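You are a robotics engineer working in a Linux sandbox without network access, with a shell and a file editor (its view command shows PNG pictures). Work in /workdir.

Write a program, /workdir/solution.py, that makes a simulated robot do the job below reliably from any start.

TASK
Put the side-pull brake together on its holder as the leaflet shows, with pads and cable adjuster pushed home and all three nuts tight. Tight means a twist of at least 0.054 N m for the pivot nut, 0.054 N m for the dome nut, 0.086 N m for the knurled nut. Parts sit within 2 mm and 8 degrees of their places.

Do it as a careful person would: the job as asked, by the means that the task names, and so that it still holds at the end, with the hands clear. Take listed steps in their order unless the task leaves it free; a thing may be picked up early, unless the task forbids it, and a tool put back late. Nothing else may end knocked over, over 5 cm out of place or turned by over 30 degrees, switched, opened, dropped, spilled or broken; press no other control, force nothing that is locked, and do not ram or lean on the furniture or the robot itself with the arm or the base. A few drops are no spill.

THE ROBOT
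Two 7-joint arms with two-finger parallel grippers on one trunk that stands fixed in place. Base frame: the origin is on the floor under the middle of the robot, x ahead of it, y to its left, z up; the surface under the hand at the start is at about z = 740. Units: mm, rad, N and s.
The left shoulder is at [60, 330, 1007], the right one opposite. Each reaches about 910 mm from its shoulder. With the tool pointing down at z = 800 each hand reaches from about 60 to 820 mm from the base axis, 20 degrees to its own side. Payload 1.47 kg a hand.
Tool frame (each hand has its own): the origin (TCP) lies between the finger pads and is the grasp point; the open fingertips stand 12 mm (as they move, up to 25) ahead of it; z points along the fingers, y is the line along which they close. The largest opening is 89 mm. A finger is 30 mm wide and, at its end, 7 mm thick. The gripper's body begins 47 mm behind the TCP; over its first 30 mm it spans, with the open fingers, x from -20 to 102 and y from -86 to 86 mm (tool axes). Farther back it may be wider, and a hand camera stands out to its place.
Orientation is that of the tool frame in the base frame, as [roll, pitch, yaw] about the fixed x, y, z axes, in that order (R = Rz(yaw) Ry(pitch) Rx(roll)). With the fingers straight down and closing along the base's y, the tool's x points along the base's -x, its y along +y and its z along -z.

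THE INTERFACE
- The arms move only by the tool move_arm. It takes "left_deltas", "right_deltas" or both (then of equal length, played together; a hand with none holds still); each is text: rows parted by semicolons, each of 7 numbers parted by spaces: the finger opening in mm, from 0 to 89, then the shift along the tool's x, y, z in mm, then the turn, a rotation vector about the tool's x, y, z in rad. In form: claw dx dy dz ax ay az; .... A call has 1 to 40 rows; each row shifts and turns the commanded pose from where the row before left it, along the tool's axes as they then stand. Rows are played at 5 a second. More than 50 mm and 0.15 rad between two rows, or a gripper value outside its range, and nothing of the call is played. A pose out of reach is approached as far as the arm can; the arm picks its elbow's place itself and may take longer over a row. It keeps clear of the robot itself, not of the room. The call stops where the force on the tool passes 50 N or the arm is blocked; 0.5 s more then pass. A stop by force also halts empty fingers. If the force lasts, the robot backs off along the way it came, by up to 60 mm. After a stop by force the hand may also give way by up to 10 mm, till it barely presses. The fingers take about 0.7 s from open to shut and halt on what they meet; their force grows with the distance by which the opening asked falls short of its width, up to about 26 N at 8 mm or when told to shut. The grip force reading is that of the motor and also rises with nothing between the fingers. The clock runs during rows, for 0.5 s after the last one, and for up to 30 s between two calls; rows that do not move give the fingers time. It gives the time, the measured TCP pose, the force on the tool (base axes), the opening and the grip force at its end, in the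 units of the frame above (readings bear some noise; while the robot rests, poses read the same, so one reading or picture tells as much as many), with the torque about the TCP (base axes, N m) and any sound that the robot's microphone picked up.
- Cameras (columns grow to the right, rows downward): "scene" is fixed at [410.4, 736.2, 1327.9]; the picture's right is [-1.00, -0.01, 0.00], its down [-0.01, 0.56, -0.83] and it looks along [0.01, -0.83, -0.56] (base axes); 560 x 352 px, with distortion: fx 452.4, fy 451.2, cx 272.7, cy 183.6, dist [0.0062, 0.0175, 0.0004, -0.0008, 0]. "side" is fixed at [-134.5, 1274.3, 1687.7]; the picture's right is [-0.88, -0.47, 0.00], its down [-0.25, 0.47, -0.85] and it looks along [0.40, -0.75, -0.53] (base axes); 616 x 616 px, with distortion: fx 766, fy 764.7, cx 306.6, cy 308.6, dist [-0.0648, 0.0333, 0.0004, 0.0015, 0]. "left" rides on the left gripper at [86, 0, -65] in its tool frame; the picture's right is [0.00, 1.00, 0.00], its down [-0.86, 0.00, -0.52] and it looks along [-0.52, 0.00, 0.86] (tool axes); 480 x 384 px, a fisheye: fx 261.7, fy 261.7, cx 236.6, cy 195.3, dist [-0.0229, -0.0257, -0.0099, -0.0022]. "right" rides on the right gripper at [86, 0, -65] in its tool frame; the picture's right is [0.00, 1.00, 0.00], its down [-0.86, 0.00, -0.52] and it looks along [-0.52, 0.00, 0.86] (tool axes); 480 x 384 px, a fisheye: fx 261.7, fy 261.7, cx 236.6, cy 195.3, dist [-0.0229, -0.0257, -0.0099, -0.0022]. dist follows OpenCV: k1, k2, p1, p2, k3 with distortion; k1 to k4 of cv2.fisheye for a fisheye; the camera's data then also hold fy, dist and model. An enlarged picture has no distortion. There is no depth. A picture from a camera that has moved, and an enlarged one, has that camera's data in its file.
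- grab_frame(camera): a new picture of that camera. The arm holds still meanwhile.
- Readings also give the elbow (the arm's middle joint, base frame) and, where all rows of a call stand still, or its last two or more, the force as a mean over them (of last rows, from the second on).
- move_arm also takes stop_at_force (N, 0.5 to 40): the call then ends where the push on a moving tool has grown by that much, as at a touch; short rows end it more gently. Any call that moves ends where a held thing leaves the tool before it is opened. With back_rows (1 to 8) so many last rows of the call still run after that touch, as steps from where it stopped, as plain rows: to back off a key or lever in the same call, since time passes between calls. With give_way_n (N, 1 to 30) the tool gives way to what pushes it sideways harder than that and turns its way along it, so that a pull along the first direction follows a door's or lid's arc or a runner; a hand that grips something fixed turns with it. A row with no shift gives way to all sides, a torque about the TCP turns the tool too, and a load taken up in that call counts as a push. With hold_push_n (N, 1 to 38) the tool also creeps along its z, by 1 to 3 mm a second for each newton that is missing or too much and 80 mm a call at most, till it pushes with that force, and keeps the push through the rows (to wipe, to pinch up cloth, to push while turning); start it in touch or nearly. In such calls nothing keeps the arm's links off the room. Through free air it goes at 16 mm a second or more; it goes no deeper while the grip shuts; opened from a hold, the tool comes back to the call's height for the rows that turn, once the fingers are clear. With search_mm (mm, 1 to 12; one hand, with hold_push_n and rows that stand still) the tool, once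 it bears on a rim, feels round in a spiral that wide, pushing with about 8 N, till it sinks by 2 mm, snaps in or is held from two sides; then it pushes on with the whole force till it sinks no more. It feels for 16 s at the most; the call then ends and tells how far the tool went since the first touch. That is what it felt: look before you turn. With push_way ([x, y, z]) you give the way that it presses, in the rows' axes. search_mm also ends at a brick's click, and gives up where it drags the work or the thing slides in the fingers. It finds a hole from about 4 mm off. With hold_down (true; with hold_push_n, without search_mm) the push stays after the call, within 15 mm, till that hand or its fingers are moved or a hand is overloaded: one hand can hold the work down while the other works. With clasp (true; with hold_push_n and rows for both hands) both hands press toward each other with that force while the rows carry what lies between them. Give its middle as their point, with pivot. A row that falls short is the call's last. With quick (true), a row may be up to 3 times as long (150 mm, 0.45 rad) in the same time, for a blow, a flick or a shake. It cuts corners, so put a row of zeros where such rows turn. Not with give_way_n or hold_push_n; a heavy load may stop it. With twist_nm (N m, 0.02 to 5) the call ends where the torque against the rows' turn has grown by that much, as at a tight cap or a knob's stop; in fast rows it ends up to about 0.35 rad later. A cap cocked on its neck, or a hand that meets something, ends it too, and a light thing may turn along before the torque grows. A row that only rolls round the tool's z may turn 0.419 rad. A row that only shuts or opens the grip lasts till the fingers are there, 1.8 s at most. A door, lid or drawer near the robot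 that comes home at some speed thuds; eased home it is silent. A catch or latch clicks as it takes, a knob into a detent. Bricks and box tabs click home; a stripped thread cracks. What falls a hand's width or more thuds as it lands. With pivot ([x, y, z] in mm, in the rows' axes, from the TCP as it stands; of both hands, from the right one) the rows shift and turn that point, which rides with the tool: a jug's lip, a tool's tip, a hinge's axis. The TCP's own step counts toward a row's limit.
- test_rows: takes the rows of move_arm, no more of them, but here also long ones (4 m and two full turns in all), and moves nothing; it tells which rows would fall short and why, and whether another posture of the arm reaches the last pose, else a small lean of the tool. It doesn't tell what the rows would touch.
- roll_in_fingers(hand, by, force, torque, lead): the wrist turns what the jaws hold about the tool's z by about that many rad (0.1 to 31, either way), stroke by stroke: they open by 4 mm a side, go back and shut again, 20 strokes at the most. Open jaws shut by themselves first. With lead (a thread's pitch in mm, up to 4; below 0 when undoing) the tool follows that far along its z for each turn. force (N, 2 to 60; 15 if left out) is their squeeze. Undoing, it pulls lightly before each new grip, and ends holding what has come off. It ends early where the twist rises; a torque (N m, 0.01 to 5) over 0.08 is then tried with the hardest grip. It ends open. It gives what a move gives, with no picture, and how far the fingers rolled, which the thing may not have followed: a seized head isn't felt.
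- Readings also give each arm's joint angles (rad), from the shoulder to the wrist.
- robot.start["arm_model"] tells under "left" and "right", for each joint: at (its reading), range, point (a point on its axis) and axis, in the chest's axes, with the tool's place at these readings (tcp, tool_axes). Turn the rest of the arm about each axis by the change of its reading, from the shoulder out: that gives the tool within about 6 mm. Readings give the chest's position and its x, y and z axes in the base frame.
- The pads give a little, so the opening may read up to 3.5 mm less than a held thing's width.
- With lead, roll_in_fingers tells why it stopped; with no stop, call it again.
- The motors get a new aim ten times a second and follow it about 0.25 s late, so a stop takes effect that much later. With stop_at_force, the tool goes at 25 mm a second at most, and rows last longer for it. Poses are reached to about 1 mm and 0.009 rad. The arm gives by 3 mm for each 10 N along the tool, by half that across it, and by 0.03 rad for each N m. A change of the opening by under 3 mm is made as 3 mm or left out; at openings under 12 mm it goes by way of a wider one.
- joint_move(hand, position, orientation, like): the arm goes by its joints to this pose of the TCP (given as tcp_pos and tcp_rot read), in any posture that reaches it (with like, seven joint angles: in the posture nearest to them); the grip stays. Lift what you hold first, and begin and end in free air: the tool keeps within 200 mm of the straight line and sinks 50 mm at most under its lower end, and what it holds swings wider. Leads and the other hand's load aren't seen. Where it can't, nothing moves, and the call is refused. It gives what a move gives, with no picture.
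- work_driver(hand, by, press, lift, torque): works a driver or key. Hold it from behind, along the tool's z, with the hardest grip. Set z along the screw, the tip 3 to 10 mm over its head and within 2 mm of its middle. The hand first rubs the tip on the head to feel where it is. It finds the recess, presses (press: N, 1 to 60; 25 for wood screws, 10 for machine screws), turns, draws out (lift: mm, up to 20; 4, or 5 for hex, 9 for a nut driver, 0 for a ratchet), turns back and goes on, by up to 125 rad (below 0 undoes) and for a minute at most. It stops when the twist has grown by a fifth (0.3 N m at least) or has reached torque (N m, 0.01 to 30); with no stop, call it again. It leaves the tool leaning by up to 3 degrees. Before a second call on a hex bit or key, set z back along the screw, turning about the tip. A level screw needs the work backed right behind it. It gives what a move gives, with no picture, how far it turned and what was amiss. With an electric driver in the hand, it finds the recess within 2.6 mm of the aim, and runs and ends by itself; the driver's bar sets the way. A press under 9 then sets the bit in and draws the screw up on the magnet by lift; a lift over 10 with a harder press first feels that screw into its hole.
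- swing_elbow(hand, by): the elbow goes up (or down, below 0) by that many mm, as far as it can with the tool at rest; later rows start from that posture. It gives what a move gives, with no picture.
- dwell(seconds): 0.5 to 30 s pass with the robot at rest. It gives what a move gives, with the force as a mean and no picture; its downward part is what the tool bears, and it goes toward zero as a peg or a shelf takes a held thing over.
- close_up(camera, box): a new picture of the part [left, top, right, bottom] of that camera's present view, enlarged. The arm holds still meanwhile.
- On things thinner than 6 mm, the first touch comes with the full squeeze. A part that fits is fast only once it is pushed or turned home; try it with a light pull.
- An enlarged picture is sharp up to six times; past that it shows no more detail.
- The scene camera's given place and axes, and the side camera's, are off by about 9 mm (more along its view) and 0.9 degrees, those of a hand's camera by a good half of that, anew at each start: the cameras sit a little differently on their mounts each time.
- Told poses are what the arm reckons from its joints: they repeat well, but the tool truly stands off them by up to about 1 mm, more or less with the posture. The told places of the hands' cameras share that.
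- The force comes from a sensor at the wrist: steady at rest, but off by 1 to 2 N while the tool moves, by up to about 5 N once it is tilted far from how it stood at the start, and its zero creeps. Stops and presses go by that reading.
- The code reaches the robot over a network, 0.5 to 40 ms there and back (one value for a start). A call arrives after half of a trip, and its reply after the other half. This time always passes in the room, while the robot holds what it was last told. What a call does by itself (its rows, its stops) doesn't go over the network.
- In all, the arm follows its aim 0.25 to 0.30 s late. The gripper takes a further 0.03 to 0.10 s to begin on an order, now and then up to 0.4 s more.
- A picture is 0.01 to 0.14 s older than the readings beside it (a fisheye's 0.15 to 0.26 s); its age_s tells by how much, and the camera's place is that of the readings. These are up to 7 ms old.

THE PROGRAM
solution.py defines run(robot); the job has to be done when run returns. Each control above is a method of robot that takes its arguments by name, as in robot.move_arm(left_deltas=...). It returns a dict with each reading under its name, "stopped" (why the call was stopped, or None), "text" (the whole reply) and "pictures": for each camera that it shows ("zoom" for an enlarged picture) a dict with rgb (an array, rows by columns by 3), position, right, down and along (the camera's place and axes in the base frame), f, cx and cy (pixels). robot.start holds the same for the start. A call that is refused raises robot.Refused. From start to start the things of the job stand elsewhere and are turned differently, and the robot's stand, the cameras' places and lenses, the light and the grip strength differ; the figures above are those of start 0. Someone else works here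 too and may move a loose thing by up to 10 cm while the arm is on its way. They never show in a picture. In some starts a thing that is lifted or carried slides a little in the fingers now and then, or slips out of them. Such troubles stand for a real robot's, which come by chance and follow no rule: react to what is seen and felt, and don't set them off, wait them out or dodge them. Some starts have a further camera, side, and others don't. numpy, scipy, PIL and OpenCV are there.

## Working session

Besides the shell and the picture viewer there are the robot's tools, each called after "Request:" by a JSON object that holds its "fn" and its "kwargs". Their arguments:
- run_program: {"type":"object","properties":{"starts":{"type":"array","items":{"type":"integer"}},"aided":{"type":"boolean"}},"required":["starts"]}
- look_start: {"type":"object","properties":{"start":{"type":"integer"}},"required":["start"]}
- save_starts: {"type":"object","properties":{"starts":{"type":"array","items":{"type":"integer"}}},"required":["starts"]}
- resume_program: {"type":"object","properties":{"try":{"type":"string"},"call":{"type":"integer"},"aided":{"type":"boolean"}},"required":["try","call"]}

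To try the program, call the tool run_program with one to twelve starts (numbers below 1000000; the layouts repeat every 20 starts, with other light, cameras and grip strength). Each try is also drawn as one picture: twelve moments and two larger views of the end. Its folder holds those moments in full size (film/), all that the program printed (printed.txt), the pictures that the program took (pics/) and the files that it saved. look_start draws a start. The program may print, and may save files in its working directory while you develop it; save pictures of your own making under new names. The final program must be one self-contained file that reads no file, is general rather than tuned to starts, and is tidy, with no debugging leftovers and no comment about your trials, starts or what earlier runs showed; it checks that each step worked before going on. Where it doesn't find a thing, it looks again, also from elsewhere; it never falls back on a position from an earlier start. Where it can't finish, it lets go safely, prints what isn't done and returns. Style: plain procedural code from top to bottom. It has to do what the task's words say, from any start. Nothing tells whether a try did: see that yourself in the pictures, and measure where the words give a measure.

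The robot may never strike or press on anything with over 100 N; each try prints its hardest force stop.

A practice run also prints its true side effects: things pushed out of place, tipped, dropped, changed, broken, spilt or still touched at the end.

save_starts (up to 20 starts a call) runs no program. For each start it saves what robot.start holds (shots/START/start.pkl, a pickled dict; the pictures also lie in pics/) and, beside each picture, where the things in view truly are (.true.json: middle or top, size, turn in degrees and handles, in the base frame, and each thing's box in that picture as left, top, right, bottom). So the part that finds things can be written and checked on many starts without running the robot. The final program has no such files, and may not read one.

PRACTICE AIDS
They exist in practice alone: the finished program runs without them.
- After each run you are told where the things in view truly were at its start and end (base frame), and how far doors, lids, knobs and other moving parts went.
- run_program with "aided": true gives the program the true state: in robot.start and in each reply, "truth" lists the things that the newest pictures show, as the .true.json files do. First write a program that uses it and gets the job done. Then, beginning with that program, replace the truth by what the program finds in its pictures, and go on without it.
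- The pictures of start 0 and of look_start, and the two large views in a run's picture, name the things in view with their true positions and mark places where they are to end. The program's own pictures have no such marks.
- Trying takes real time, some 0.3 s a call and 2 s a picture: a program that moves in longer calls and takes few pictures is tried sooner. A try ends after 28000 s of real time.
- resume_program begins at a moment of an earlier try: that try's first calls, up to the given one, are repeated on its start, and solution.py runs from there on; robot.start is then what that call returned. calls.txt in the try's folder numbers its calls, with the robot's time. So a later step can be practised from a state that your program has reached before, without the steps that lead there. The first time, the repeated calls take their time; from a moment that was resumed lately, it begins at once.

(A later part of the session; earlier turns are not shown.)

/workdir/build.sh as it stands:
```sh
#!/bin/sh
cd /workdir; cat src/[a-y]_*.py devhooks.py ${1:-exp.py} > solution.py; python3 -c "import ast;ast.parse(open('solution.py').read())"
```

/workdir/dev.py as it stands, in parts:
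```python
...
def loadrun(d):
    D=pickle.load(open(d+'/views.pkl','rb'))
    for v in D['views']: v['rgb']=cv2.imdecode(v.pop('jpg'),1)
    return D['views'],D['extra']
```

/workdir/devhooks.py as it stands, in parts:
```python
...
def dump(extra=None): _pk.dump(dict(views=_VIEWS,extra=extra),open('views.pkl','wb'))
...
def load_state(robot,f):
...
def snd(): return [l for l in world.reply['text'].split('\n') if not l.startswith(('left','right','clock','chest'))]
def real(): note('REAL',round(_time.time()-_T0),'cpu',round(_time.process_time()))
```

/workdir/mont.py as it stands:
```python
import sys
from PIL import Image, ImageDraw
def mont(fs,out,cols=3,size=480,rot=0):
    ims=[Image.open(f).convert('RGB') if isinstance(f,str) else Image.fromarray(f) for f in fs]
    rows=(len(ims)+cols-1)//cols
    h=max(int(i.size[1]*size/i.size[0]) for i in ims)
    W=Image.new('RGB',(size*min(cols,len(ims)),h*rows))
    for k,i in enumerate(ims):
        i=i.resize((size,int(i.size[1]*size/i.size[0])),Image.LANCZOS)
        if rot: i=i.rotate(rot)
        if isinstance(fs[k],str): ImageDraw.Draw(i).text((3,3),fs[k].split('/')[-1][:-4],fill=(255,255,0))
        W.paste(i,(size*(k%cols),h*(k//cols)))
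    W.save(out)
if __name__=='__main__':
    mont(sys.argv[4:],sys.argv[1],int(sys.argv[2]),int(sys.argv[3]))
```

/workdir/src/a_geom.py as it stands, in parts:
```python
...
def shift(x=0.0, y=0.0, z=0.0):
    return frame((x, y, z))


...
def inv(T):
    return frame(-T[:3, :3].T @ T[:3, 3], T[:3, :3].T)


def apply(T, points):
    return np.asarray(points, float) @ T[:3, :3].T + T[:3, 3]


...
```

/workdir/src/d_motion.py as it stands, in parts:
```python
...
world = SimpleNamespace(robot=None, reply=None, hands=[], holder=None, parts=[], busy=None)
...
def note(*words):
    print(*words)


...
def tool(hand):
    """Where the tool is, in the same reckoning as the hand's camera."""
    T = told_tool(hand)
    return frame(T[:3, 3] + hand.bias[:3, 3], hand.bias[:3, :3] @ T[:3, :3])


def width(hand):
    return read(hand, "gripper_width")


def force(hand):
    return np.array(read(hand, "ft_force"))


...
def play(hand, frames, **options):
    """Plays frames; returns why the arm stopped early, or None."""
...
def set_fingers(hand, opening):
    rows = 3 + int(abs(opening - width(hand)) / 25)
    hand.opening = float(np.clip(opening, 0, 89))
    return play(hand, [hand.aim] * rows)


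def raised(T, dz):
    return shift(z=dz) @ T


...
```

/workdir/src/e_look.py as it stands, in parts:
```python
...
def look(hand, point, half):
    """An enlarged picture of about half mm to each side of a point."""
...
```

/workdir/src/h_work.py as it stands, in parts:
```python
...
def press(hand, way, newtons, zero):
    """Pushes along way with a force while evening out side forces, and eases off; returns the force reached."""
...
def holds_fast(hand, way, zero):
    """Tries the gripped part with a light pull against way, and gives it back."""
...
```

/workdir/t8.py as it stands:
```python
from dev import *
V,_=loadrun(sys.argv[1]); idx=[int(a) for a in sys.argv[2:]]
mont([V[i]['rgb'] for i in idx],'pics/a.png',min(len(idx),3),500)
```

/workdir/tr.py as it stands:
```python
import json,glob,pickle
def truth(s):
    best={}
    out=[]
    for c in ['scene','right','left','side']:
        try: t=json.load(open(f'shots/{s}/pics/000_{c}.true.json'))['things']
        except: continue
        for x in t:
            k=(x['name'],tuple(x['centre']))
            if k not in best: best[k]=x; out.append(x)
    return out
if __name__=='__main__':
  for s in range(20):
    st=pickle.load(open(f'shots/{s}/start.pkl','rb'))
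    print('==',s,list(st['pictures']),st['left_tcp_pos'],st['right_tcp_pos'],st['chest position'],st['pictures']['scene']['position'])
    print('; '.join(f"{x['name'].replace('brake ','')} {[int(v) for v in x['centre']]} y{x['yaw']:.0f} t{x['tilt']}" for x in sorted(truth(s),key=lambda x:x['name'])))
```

View /workdir/pics/leaf.png

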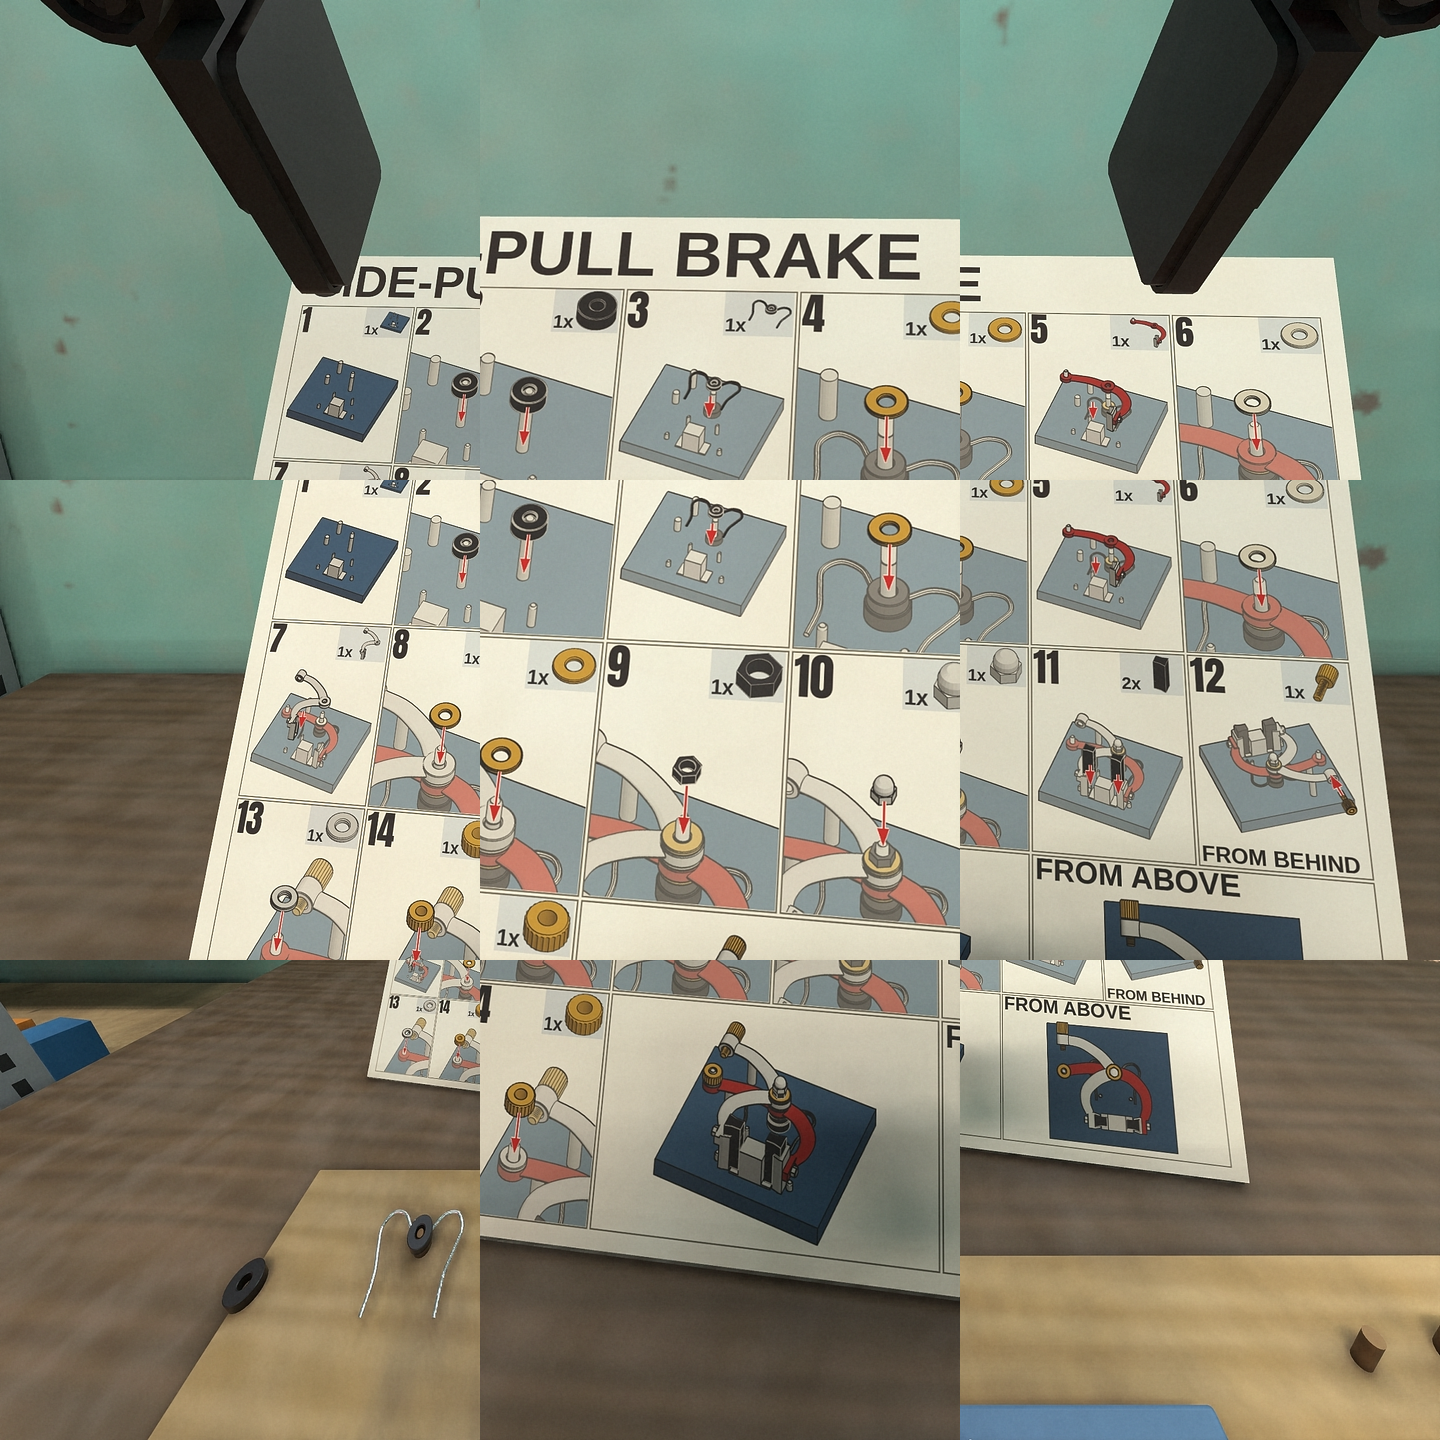

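```bash
cd /workdir
cat > exp.py <<'E'
def run(robot):
    try:
        load_state(robot,glob.glob('/workdir/runs/019_start2/state_73*.pkl')[0])
        hand=world.hands[1]; P=world.parts; hand.aim=tool(hand)
        def tr():
            r=world.robot.grab_frame(camera='left'); note([x for x in r.get('truth',[]) if 'pad' in x['name'] or 'red' in x['name']] if isinstance(r.get('truth'),list) else r.get('truth'))
        play(hand,[hand.aim]*2); zero=np.array([0,0,0.2])
        tr()
        press(hand,-Z,26,zero); note(snd()); tr()
        f=holds_fast(hand,-Z,zero); note('fast',f); real()
        look(hand,apply(hand.site,(-52,-17,30)),25)
        if not f:
            r=play(hand,[hand.aim]*10,hold_push_n=26); note(r,snd(),force(hand),(inv(hand.site) @ tool(hand))[:3, 3].round(1))
            play(hand,[hand.aim]*2)
            f=holds_fast(hand,-Z,zero); note('fast',f); real()
    finally: dump()
E
./build.sh
```

```text
(no output)
```

Request:
{"fn": "resume_program", "kwargs": {"try": "019_start2", "call": 527, "aided": true}}

```text
start 2: the program ran to its end; ended at 816 s after 26 calls; force stops 0; side effects: brk pad1 is still touched; picture: runs/024_start2/film.png
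truly, at the start (base frame, mm): pivot spacer middle [634.0, 170.0, 753.0], turned 36.0 degrees; return spring middle [585.0, 170.0, 760.0], turned -90.0 degrees; brass washer middle [520.0, 245.0, 758.0], turned -90.0 degrees; red brake arm middle [590.0, -148.0, 759.0], turned -24.0 degrees; nylon washer middle [520.0, 200.0, 758.0], turned -90.0 degrees; silver brake arm middle [414.0, -212.0, 751.0], turned 6.0 degrees; brass washer middle [520.0, 155.0, 758.0], turned -90.0 degrees; brake pad middle [344.0, 96.0, 761.0], turned -37.0 degrees; brake pad middle [516.0, 124.0, 770.0], turned -23.0 degrees; cable adjuster middle [392.0, 245.0, 755.0], turned -90.0 degrees; cable washer middle [460.0, 155.0, 758.0], turned -90.0 degrees; pivot nut middle [460.0, 245.0, 759.0], turned -90.0 degrees; dome nut middle [460.0, 200.0, 762.0], turned -90.0 degrees; knurled nut middle [430.0, 9.0, 753.0], turned 36.0 degrees; brake holder middle [521.0, 36.0, 779.0], turned -90.0 degrees; brake board middle [495.0, 30.0, 758.0], turned -90.0 degrees
truly, at the end (base frame, mm): return spring middle [526.0, 28.0, 778.0], turned -89.0 degrees; red brake arm middle [511.0, 40.0, 784.0], turned -89.0 degrees; silver brake arm middle [524.0, 55.0, 784.0], turned -90.0 degrees; brass washer middle [536.0, 29.0, 798.0], turned -58.0 degrees; brake pad middle [344.0, 96.0, 761.0], turned -37.0 degrees; brake pad middle [485.0, 10.0, 790.0], turned -89.0 degrees; cable adjuster middle [393.0, 244.0, 756.0], turned -90.0 degrees; cable washer middle [461.0, 154.0, 758.0], turned -90.0 degrees; dome nut middle [537.0, 28.0, 810.0], turned -175.0 degrees; knurled nut middle [431.0, 8.0, 753.0], turned 36.0 degrees; brake holder middle [522.0, 34.0, 779.0], turned -90.0 degrees;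 brake board middle [496.0, 29.0, 758.0], turned -90.0 degrees; brake leaflet middle [802.0, 26.0, 873.0], turned -94.0 degrees
```

```bash
cd /workdir; cat runs/024_start2/log.txt | cut -c1-700; python3 t8.py runs/024_start2 0; python3 -c "
from dev import *
V,_=loadrun('runs/023_start2'); W,_=loadrun('runs/024_start2'); mont([W[0]['rgb']]+[V[i]['rgb'] for i in (0,3,5,7,8)],'pics/a.png',3,500)"
```

```text
791 [{'name': 'red brake arm', 'centre': [510.0, 41.0, 784.0], 'size': [102.0, 69.0, 34.0], 'yaw': -89.0, 'tilt': 0, 'foot_top_z': [767.0, 801.0]}, {'name': 'brake pad', 'centre': [344.0, 96.0, 761.0], 'size': [13.0, 12.0, 42.0], 'yaw': -37.0, 'tilt': 0, 'foot_top_z': [740.0, 782.0]}, {'name': 'brake pad', 'centre': [484.0, 10.0, 790.0], 'size': [13.0, 12.0, 42.0], 'yaw': -89.0, 'tilt': 1, 'foot_top_z': [768.0, 811.0]}]
792   press [-3.7  1.8 15.2] [-52.  -19.7  78. ] []
793   press [-7.3  4.1 22.9] [-51.9 -19.8  77.9] []
794   press [-7.3  3.6 25.8] [-51.8 -19.8  77.9] []
795   press [-5.5  3.1 25. ] [-51.9 -19.8  77.9] []
796   press [-5.6  3.7 28. ] [-51.9 -19.8  77.8] []
798 []
798 [{'name': 'red brake arm', 'centre': [510.0, 41.0, 784.0], 'size': [102.0, 69.0, 34.0], 'yaw': -89.0, 'tilt': 1, 'foot_top_z': [767.0, 802.0]}, {'name': 'brake pad', 'centre': [344.0, 96.0, 761.0], 'size': [13.0, 12.0, 42.0], 'yaw': -37.0, 'tilt': 0, 'foot_top_z': [740.0, 782.0]}, {'name': 'brake pad', 'centre': [485.0, 10.0, 790.0], 'size': [13.0, 12.0, 42.0], 'yaw': -89.0, 'tilt': 1, 'foot_top_z': [768.0, 811.0]}]
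799   pull 1.0 [-0.6 -0.3  5.3] [-51.4 -20.3  77.9]
800   pull 2.0 [ 0.2 -0.8  3.3] [-51.5 -20.2  77.9]
801   pull 3.0 [ 1.4 -1.6  1.9] [-51.7 -19.6  78. ]
802   pull 4.0 [ 0.4 -0.6  0.5] [-52.  -18.6  77.9]
803   pull 5.0 [-0.2  0.  -0.4] [-52.8 -18.4  79.8]
804   pull 6.0 [-0.1 -0.1 -0.6] [-52.3 -19.7  82.4]
805 fast False
805 REAL 124 cpu 1
808 None [] [-9.4  4.9 25. ] [-51.6 -20.8  78.1]
810   pull 1.0 [-8.6  4.6 22.9] [-51.4 -20.6  78.1]
811   pull 2.0 [-7.9  4.1 21. ] [-51.3 -20.7  78.1]
812   pull 3.0 [-7.1  3.6 19.1] [-51.2 -20.8  78.1]
813   pull 4.0 [-7.1  3.6 19. ] [-51.1 -20.8  78.1]
814   pull 5.0 [-6.2  3.  17.1] [-51.1 -20.9  78.1]
815   pull 6.0 [-5.2  2.6 15.2] [-50.6 -20.8  78.2]
816 fast False
816 REAL 237 cpu 1
```

View /workdir/pics/a.png

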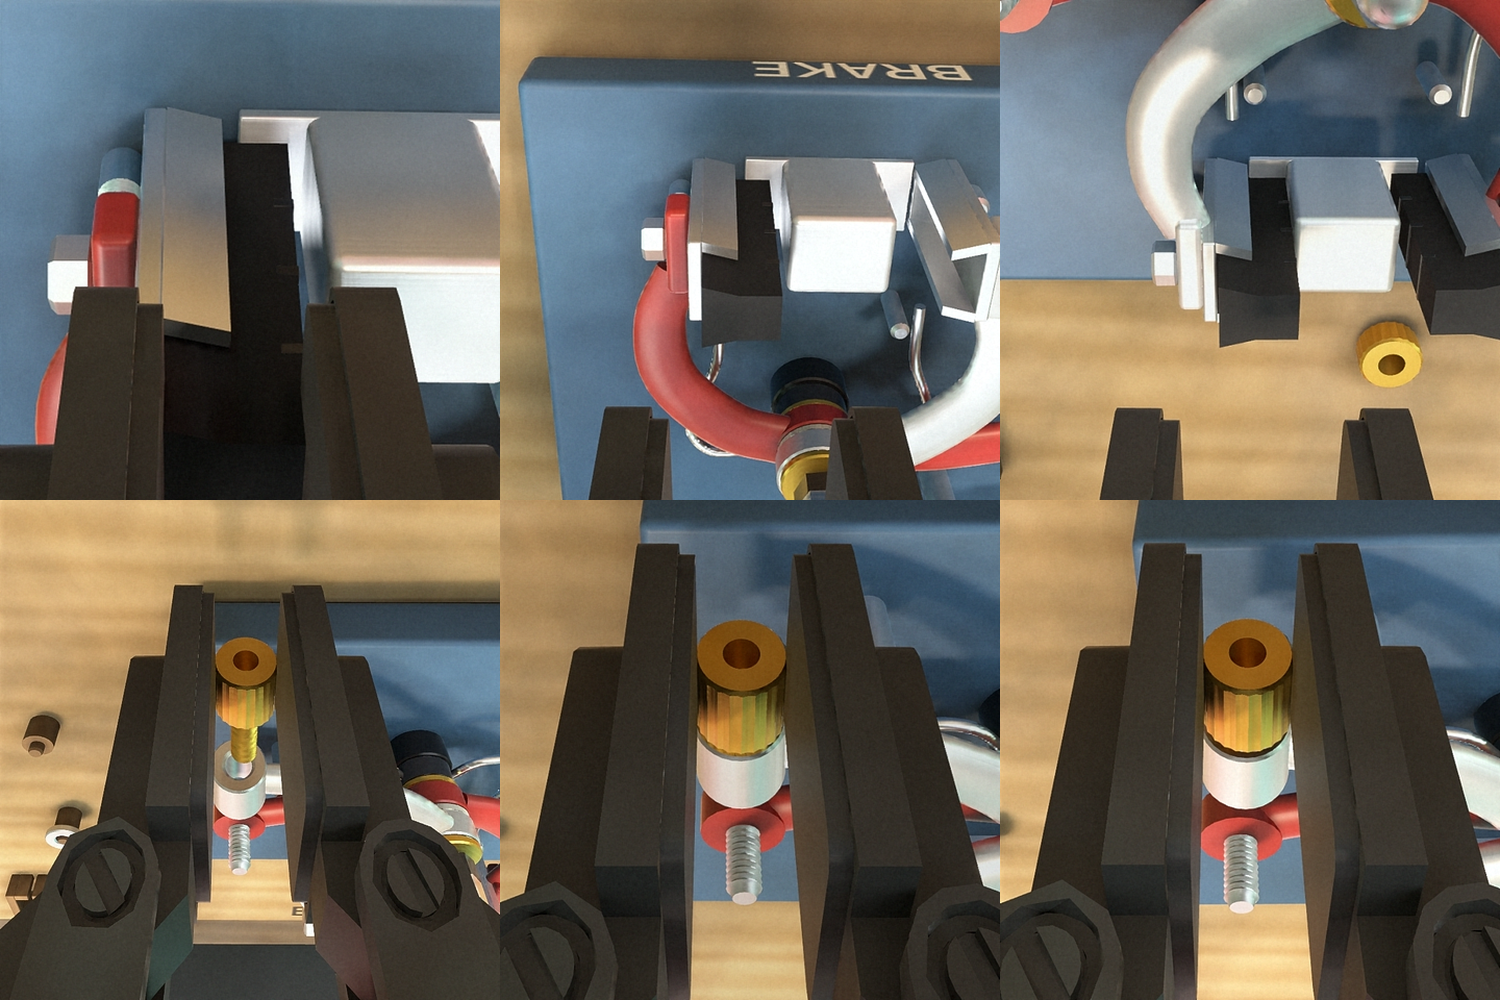

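```bash
cd /workdir && cat > exp.py <<'E'
def run(robot):
    try:
        load_state(robot,glob.glob('/workdir/runs/019_start2/state_73*.pkl')[0])
        hand=world.hands[1]; P=world.parts; hand.aim=tool(hand)
        def z(): return (inv(hand.site)@tool(hand)@hand.held)[2,3]
        def say(t): note(t,(inv(hand.site)@tool(hand)@hand.held)[:3,3].round(2),force(hand),width(hand),snd())
        zero=np.array([0,0,0.2])
        play(hand,[raised(hand.aim,4)]*2); say('eased')
        for k in range(4):
            play(hand,[shift(-0.3,1.0,0)@hand.aim]*2); say('inward')
            if force(hand)[1]<-1.5: break
        base=hand.aim
        for dz,dx,dy in ((-7,-0.9,0.7),(-14,-1.9,1.4),(-15.5,-2.4,1.7)):
            play(hand,[shift(dx,dy,dz)@base]*3); say('push')
        play(hand,[hand.aim]*6); say('held')
        play(hand,[base]*3); say('back')
        set_fingers(hand,19); set_fingers(hand,0); say('regrip')
        f=holds_fast(hand,-Z,zero); note('fast',f); real()
    finally: dump()
E
./build.sh
```

```text
(no output)
```

Request:
{"fn": "resume_program", "kwargs": {"try": "019_start2", "call": 527}}

```text
start 2: the program ran to its end; ended at 810 s after 18 calls; force stops 0; side effects: brk pad1 is still touched; picture: runs/025_start2/film.png
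truly, at the start (base frame, mm): pivot spacer middle [634.0, 170.0, 753.0], turned 36.0 degrees; return spring middle [585.0, 170.0, 760.0], turned -90.0 degrees; brass washer middle [520.0, 245.0, 758.0], turned -90.0 degrees; red brake arm middle [590.0, -148.0, 759.0], turned -24.0 degrees; nylon washer middle [520.0, 200.0, 758.0], turned -90.0 degrees; silver brake arm middle [414.0, -212.0, 751.0], turned 6.0 degrees; brass washer middle [520.0, 155.0, 758.0], turned -90.0 degrees; brake pad middle [344.0, 96.0, 761.0], turned -37.0 degrees; brake pad middle [516.0, 124.0, 770.0], turned -23.0 degrees; cable adjuster middle [392.0, 245.0, 755.0], turned -90.0 degrees; cable washer middle [460.0, 155.0, 758.0], turned -90.0 degrees; pivot nut middle [460.0, 245.0, 759.0], turned -90.0 degrees; dome nut middle [460.0, 200.0, 762.0], turned -90.0 degrees; knurled nut middle [430.0, 9.0, 753.0], turned 36.0 degrees; brake holder middle [521.0, 36.0, 779.0], turned -90.0 degrees; brake board middle [495.0, 30.0, 758.0], turned -90.0 degrees
truly, at the end (base frame, mm): pivot spacer middle [536.0, 29.0, 771.0], turned 75.0 degrees; return spring middle [526.0, 29.0, 778.0], turned -91.0 degrees; red brake arm middle [511.0, 42.0, 784.0], turned -91.0 degrees; nylon washer middle [536.0, 29.0, 790.0], turned -180.0 degrees; silver brake arm middle [524.0, 56.0, 784.0], turned -90.0 degrees; brass washer middle [536.0, 29.0, 798.0], turned -58.0 degrees; brake pad middle [344.0, 96.0, 761.0], turned -37.0 degrees; brake pad middle [484.0, 13.0, 791.0], turned -89.0 degrees; cable adjuster middle [393.0, 245.0, 756.0], turned -90.0 degrees; cable washer middle [460.0, 155.0, 758.0], turned -90.0 degrees; dome nut middle [536.0, 29.0, 810.0], turned -176.0 degrees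; knurled nut middle [430.0, 9.0, 753.0], turned 36.0 degrees; brake holder middle [522.0, 35.0, 779.0], turned -90.0 degrees; brake board middle [495.0, 30.0, 758.0], turned -90.0 degrees; brake leaflet middle [802.0, 26.0, 873.0], turned -94.0 degrees
```

```bash
cd /workdir; cat runs/025_start2/log.txt | cut -c1-200
```

```text
791 eased [-51.77 -18.69  19.01] [-0.5 -1.   0.6] 12.3 []
792 inward [-52.17 -17.68  19.21] [-0.7 -0.8 -0.1] 12.3 []
793 inward [-52.65 -16.69  19.11] [ 0.8 -0.7 -0.8] 12.3 []
794 inward [-52.77 -16.57  19.11] [ 0.4 -1.9 -0.6] 12.3 []
795 push [-52.57 -16.68  19.01] [-3.4  0.3 12.3] 12.3 []
796 push [-52.19 -17.22  18.82] [-6.8  1.6 24.4] 12.3 []
797 push [-52.01 -17.39  18.82] [-6.   0.5 25.5] 12.3 []
799 held [-51.91 -17.39  18.82] [-5.6  0.3 25.3] 12.3 []
800 back [-52.29 -16.78  19.02] [ 0.9 -2.6 -0.8] 12.3 []
803 regrip [-53.1  -15.98  19.21] [-0.1 -1.5  0. ] 12.3 []
804   pull 1.0 [ 0.  -1.6 -0.1] [-53.7 -16.   78.2]
805   pull 2.0 [-0.3 -0.8 -1.4] [-53.7 -16.1  80. ]
806   pull 3.0 [-0.7 -1.3 -1.1] [-53.1 -15.8  81.8]
807   pull 4.0 [-0.2 -0.5 -1.1] [-53.3 -15.8  82.5]
808   pull 5.0 [-0.4 -0.2 -0.9] [-53.1 -16.   83.7]
809   pull 6.0 [-0.1  0.1 -0.7] [-53.3 -15.9  84.7]
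810 fast False
810 REAL 148 cpu 1
```

```bash
cd /workdir
cat > exp.py <<'E'
def run(robot):
    for rows in ("89 0.3 0.3 0.1 0.002 0.002 -0.41","89 0 0 0.1 0 0 -0.41","89 1.5 0 1 0.01 0.01 0.41","89 0 0 5 0 0 0.41"):
        try: r=robot.move_arm(left_deltas=rows); print(rows,'ok',r['clock'],r['stopped'])
        except robot.Refused as e: print(rows,e)
    r=robot.move_arm(left_deltas="20 0 0 0 0 0 0"); print(r['clock'],r['left_gripper_width'])
    r=robot.move_arm(left_deltas="16 0 0 0 0 0 0"); print(r['clock'],r['left_gripper_width'])
    r=robot.move_arm(left_deltas=";".join(["16 0 0 0 0 0 -0.41"]*9),twist_nm=0.05); print(r['clock'],r['stopped'],r['left_moment'])
    r=robot.move_arm(left_deltas=";".join(["16 0 0 0 0 0 0.41"]*9),twist_nm=0.05); print(r['clock'],r['stopped'],r['left_moment'],r['left_tcp_rot'])
    r=robot.move_arm(left_deltas="0 0 0 0 0 0 0"); print(r['clock'],r['left_gripper_width'],r['left_grasp_force'],list(r))
E
./build.sh; cat t5.py; python3 tr.py | grep -v == | tr ';' '\n' | grep -E "pad|spacer|knurled" | grep -v " t0$" | tr '\n' ';'
```

```text
exec(open('/workdir/t4.py').read().split("if __name__")[0].replace('def likeness','def _l'))
import time
K={'pivot spacer':'spacer','red brake arm':'red','silver brake arm':'silver','brake pad':'pad','knurled nut':'knurled'}
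def mkhand(v,V):
    return SimpleNamespace(mount=v['mount'],site=shift(z=-1.2)@v['site'],board=v.get('board') if v.get('board') is not None else boardref(V,v['hand']))
def mkpart(k,pose=None): return SimpleNamespace(kind=k,model=MODELS[k],pose=pose)
world.parts=[mkpart(m,shift(*PEGS[n],8)) for n,m in (("first brass washer",'brass'),('nylon washer','nylon'),('second brass washer','brass'),('cable washer','steel'),('dome nut','dome'),('pivot nut','nut'),('return spring','spring'))]+[mkpart('adjuster',CRADLE)]
if __name__=='__main__':
  ims=[]; rng=np.random.default_rng(0)
  for r in sys.argv[1:]:
    V,T=loadrun(r); G={}
    for v in V:
        if isinstance(v['tag'],tuple): G.setdefault(str(v['tag']),[]).append(v)
    for vs in G.values():
        name,c,yaw,tl=vs[0]['tag']; hand=mkhand(vs[0],V); g=apply(inv(hand.site),c)+rng.uniform(-7,7,3)
        t0=time.time(); part=mkpart(K[name]); sc,P=recognise(hand,part,vs,g); dt=time.time()-t0
        if P is None: print(r[5:],name,'NONE'); continue
        oth=[(k,round(recognise(hand,mkpart(k),vs,g)[0],2)) for k in COLOURS if COLOURS[k]==COLOURS[part.kind] and k!=part.kind] if False else ''
        ql=refine(hand,part,P,vs,np.full(6,1e-3),(3,))[1]
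        print(r[5:],K[name],'%.2f q%.2f'%(sc,ql),'dc',apply(hand.site,centre(part.model,P))-c,'yaw %.0f/%.0f tilt %.0f/%d low %.1f'%(wrap(heading(P[:3,0])-np.pi/2*(K[name]!='pad'))*57.3,yaw,tilt(P)*57.3,tl,apply(P,part.model['points'])[:,2].min()),'%.1fs'%dt,oth)
        ims.append(draw(vs[0],[(part.model,site_in(hand,vs[0])@P)],2,crop=True))
  mont(ims,'pics/a.png',6,300)
 pivot spacer [571, 230, 749] y5 t52; pad [375, 145, 745] y-110 t90; pivot spacer [693, 125, 749] y92 t90; pad [283, 160, 745] y-73 t90; pivot spacer [518, 236, 749] y2 t90; pivot spacer [643, 3, 749] y-90 t90; pivot spacer [559, 244, 744] y121 t180; pivot spacer [592, 173, 749] y87 t90; pivot spacer [541, 249, 749] y-118 t44;
```

Request:
{"fn": "run_program", "kwargs": {"starts": [0]}}

```text
start 0: the program ran to its end; ended at 11 s after 9 calls; force stops 0; side effects: none; picture: runs/026_start0/film.png
truly, at the start (base frame, mm): pivot spacer middle [577.0, 272.0, 753.0], turned 47.0 degrees; return spring middle [585.0, 170.0, 760.0], turned -90.0 degrees; brass washer middle [520.0, 245.0, 758.0], turned -90.0 degrees; red brake arm middle [573.0, -228.0, 752.0], turned 42.0 degrees; nylon washer middle [520.0, 200.0, 758.0], turned -90.0 degrees; silver brake arm middle [426.0, -145.0, 765.0], turned -99.0 degrees; brass washer middle [520.0, 155.0, 758.0], turned -90.0 degrees; brake pad middle [332.0, -48.0, 761.0], turned 128.0 degrees; brake pad middle [437.0, 95.0, 770.0], turned 28.0 degrees; cable adjuster middle [392.0, 245.0, 755.0], turned -90.0 degrees; cable washer middle [460.0, 155.0, 758.0], turned -90.0 degrees; pivot nut middle [460.0, 245.0, 759.0], turned -90.0 degrees; dome nut middle [460.0, 200.0, 762.0], turned -90.0 degrees; knurled nut middle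 [398.0, 82.0, 753.0], turned -174.0 degrees; brake holder middle [521.0, 36.0, 779.0], turned -90.0 degrees; brake board middle [495.0, 30.0, 758.0], turned -90.0 degrees
truly, at the end (base frame, mm): pivot spacer middle [577.0, 272.0, 753.0], turned 47.0 degrees; return spring middle [585.0, 170.0, 760.0], turned -90.0 degrees; brass washer middle [520.0, 245.0, 758.0], turned -90.0 degrees; red brake arm middle [573.0, -228.0, 752.0], turned 42.0 degrees; nylon washer middle [520.0, 200.0, 758.0], turned -90.0 degrees; silver brake arm middle [426.0, -145.0, 765.0], turned -99.0 degrees; brass washer middle [520.0, 155.0, 758.0], turned -90.0 degrees; brake pad middle [332.0, -48.0, 761.0], turned 128.0 degrees; brake pad middle [437.0, 95.0, 770.0], turned 28.0 degrees; cable adjuster middle [392.0, 245.0, 755.0], turned -90.0 degrees; cable washer middle [460.0, 155.0, 758.0], turned -90.0 degrees; pivot nut middle [460.0, 245.0, 759.0], turned -90.0 degrees; dome nut middle [460.0, 200.0, 762.0], turned -90.0 degrees; knurled nut middle [398.0, 82.0, 753.0], turned -174.0 degrees; brake holder middle [521.0, 36.0, 779.0], turned -90.0 degrees; brake board middle [495.0, 30.0, 758.0], turned -90.0 degrees
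89 0.3 0.3 0.1 0.002 0.002 -0.41 ok 0.9 None
89 0 0 0.1 0 0 -0.41 ok 1.7 None
89 1.5 0 1 0.01 0.01 0.41 ok 2.5 None
89 0 0 5 0 0 0.41 row 1 steps farther than a row can; nothing moved
3.9 20.5
4.8 16.3
7.2 None [0.04, 0.01, 0.01]
9.6 None [-0.03, 0.0, 0.02] [-3.131, -0.007, -2.733]
10.6 0.0 20.8 ['stopped', 'text', 'clock', 'left_tcp_pos', 'left_tcp_rot', 'left_ft_force', 'left_mean force', 'left_moment', 'left_gripper_width', 'left_grasp_force', 'left_joint angles', 'left_elbow', 'right_tcp_pos', 'right_tcp_rot', 'right_ft_force', 'right_mean force', 'right_moment', 'right_gripper_width', 'right_grasp_force', 'right_joint angles', 'right_elbow', "left joints allow a turn about the tool's z of", 'chest position', 'chest axes', 'pictures']
```

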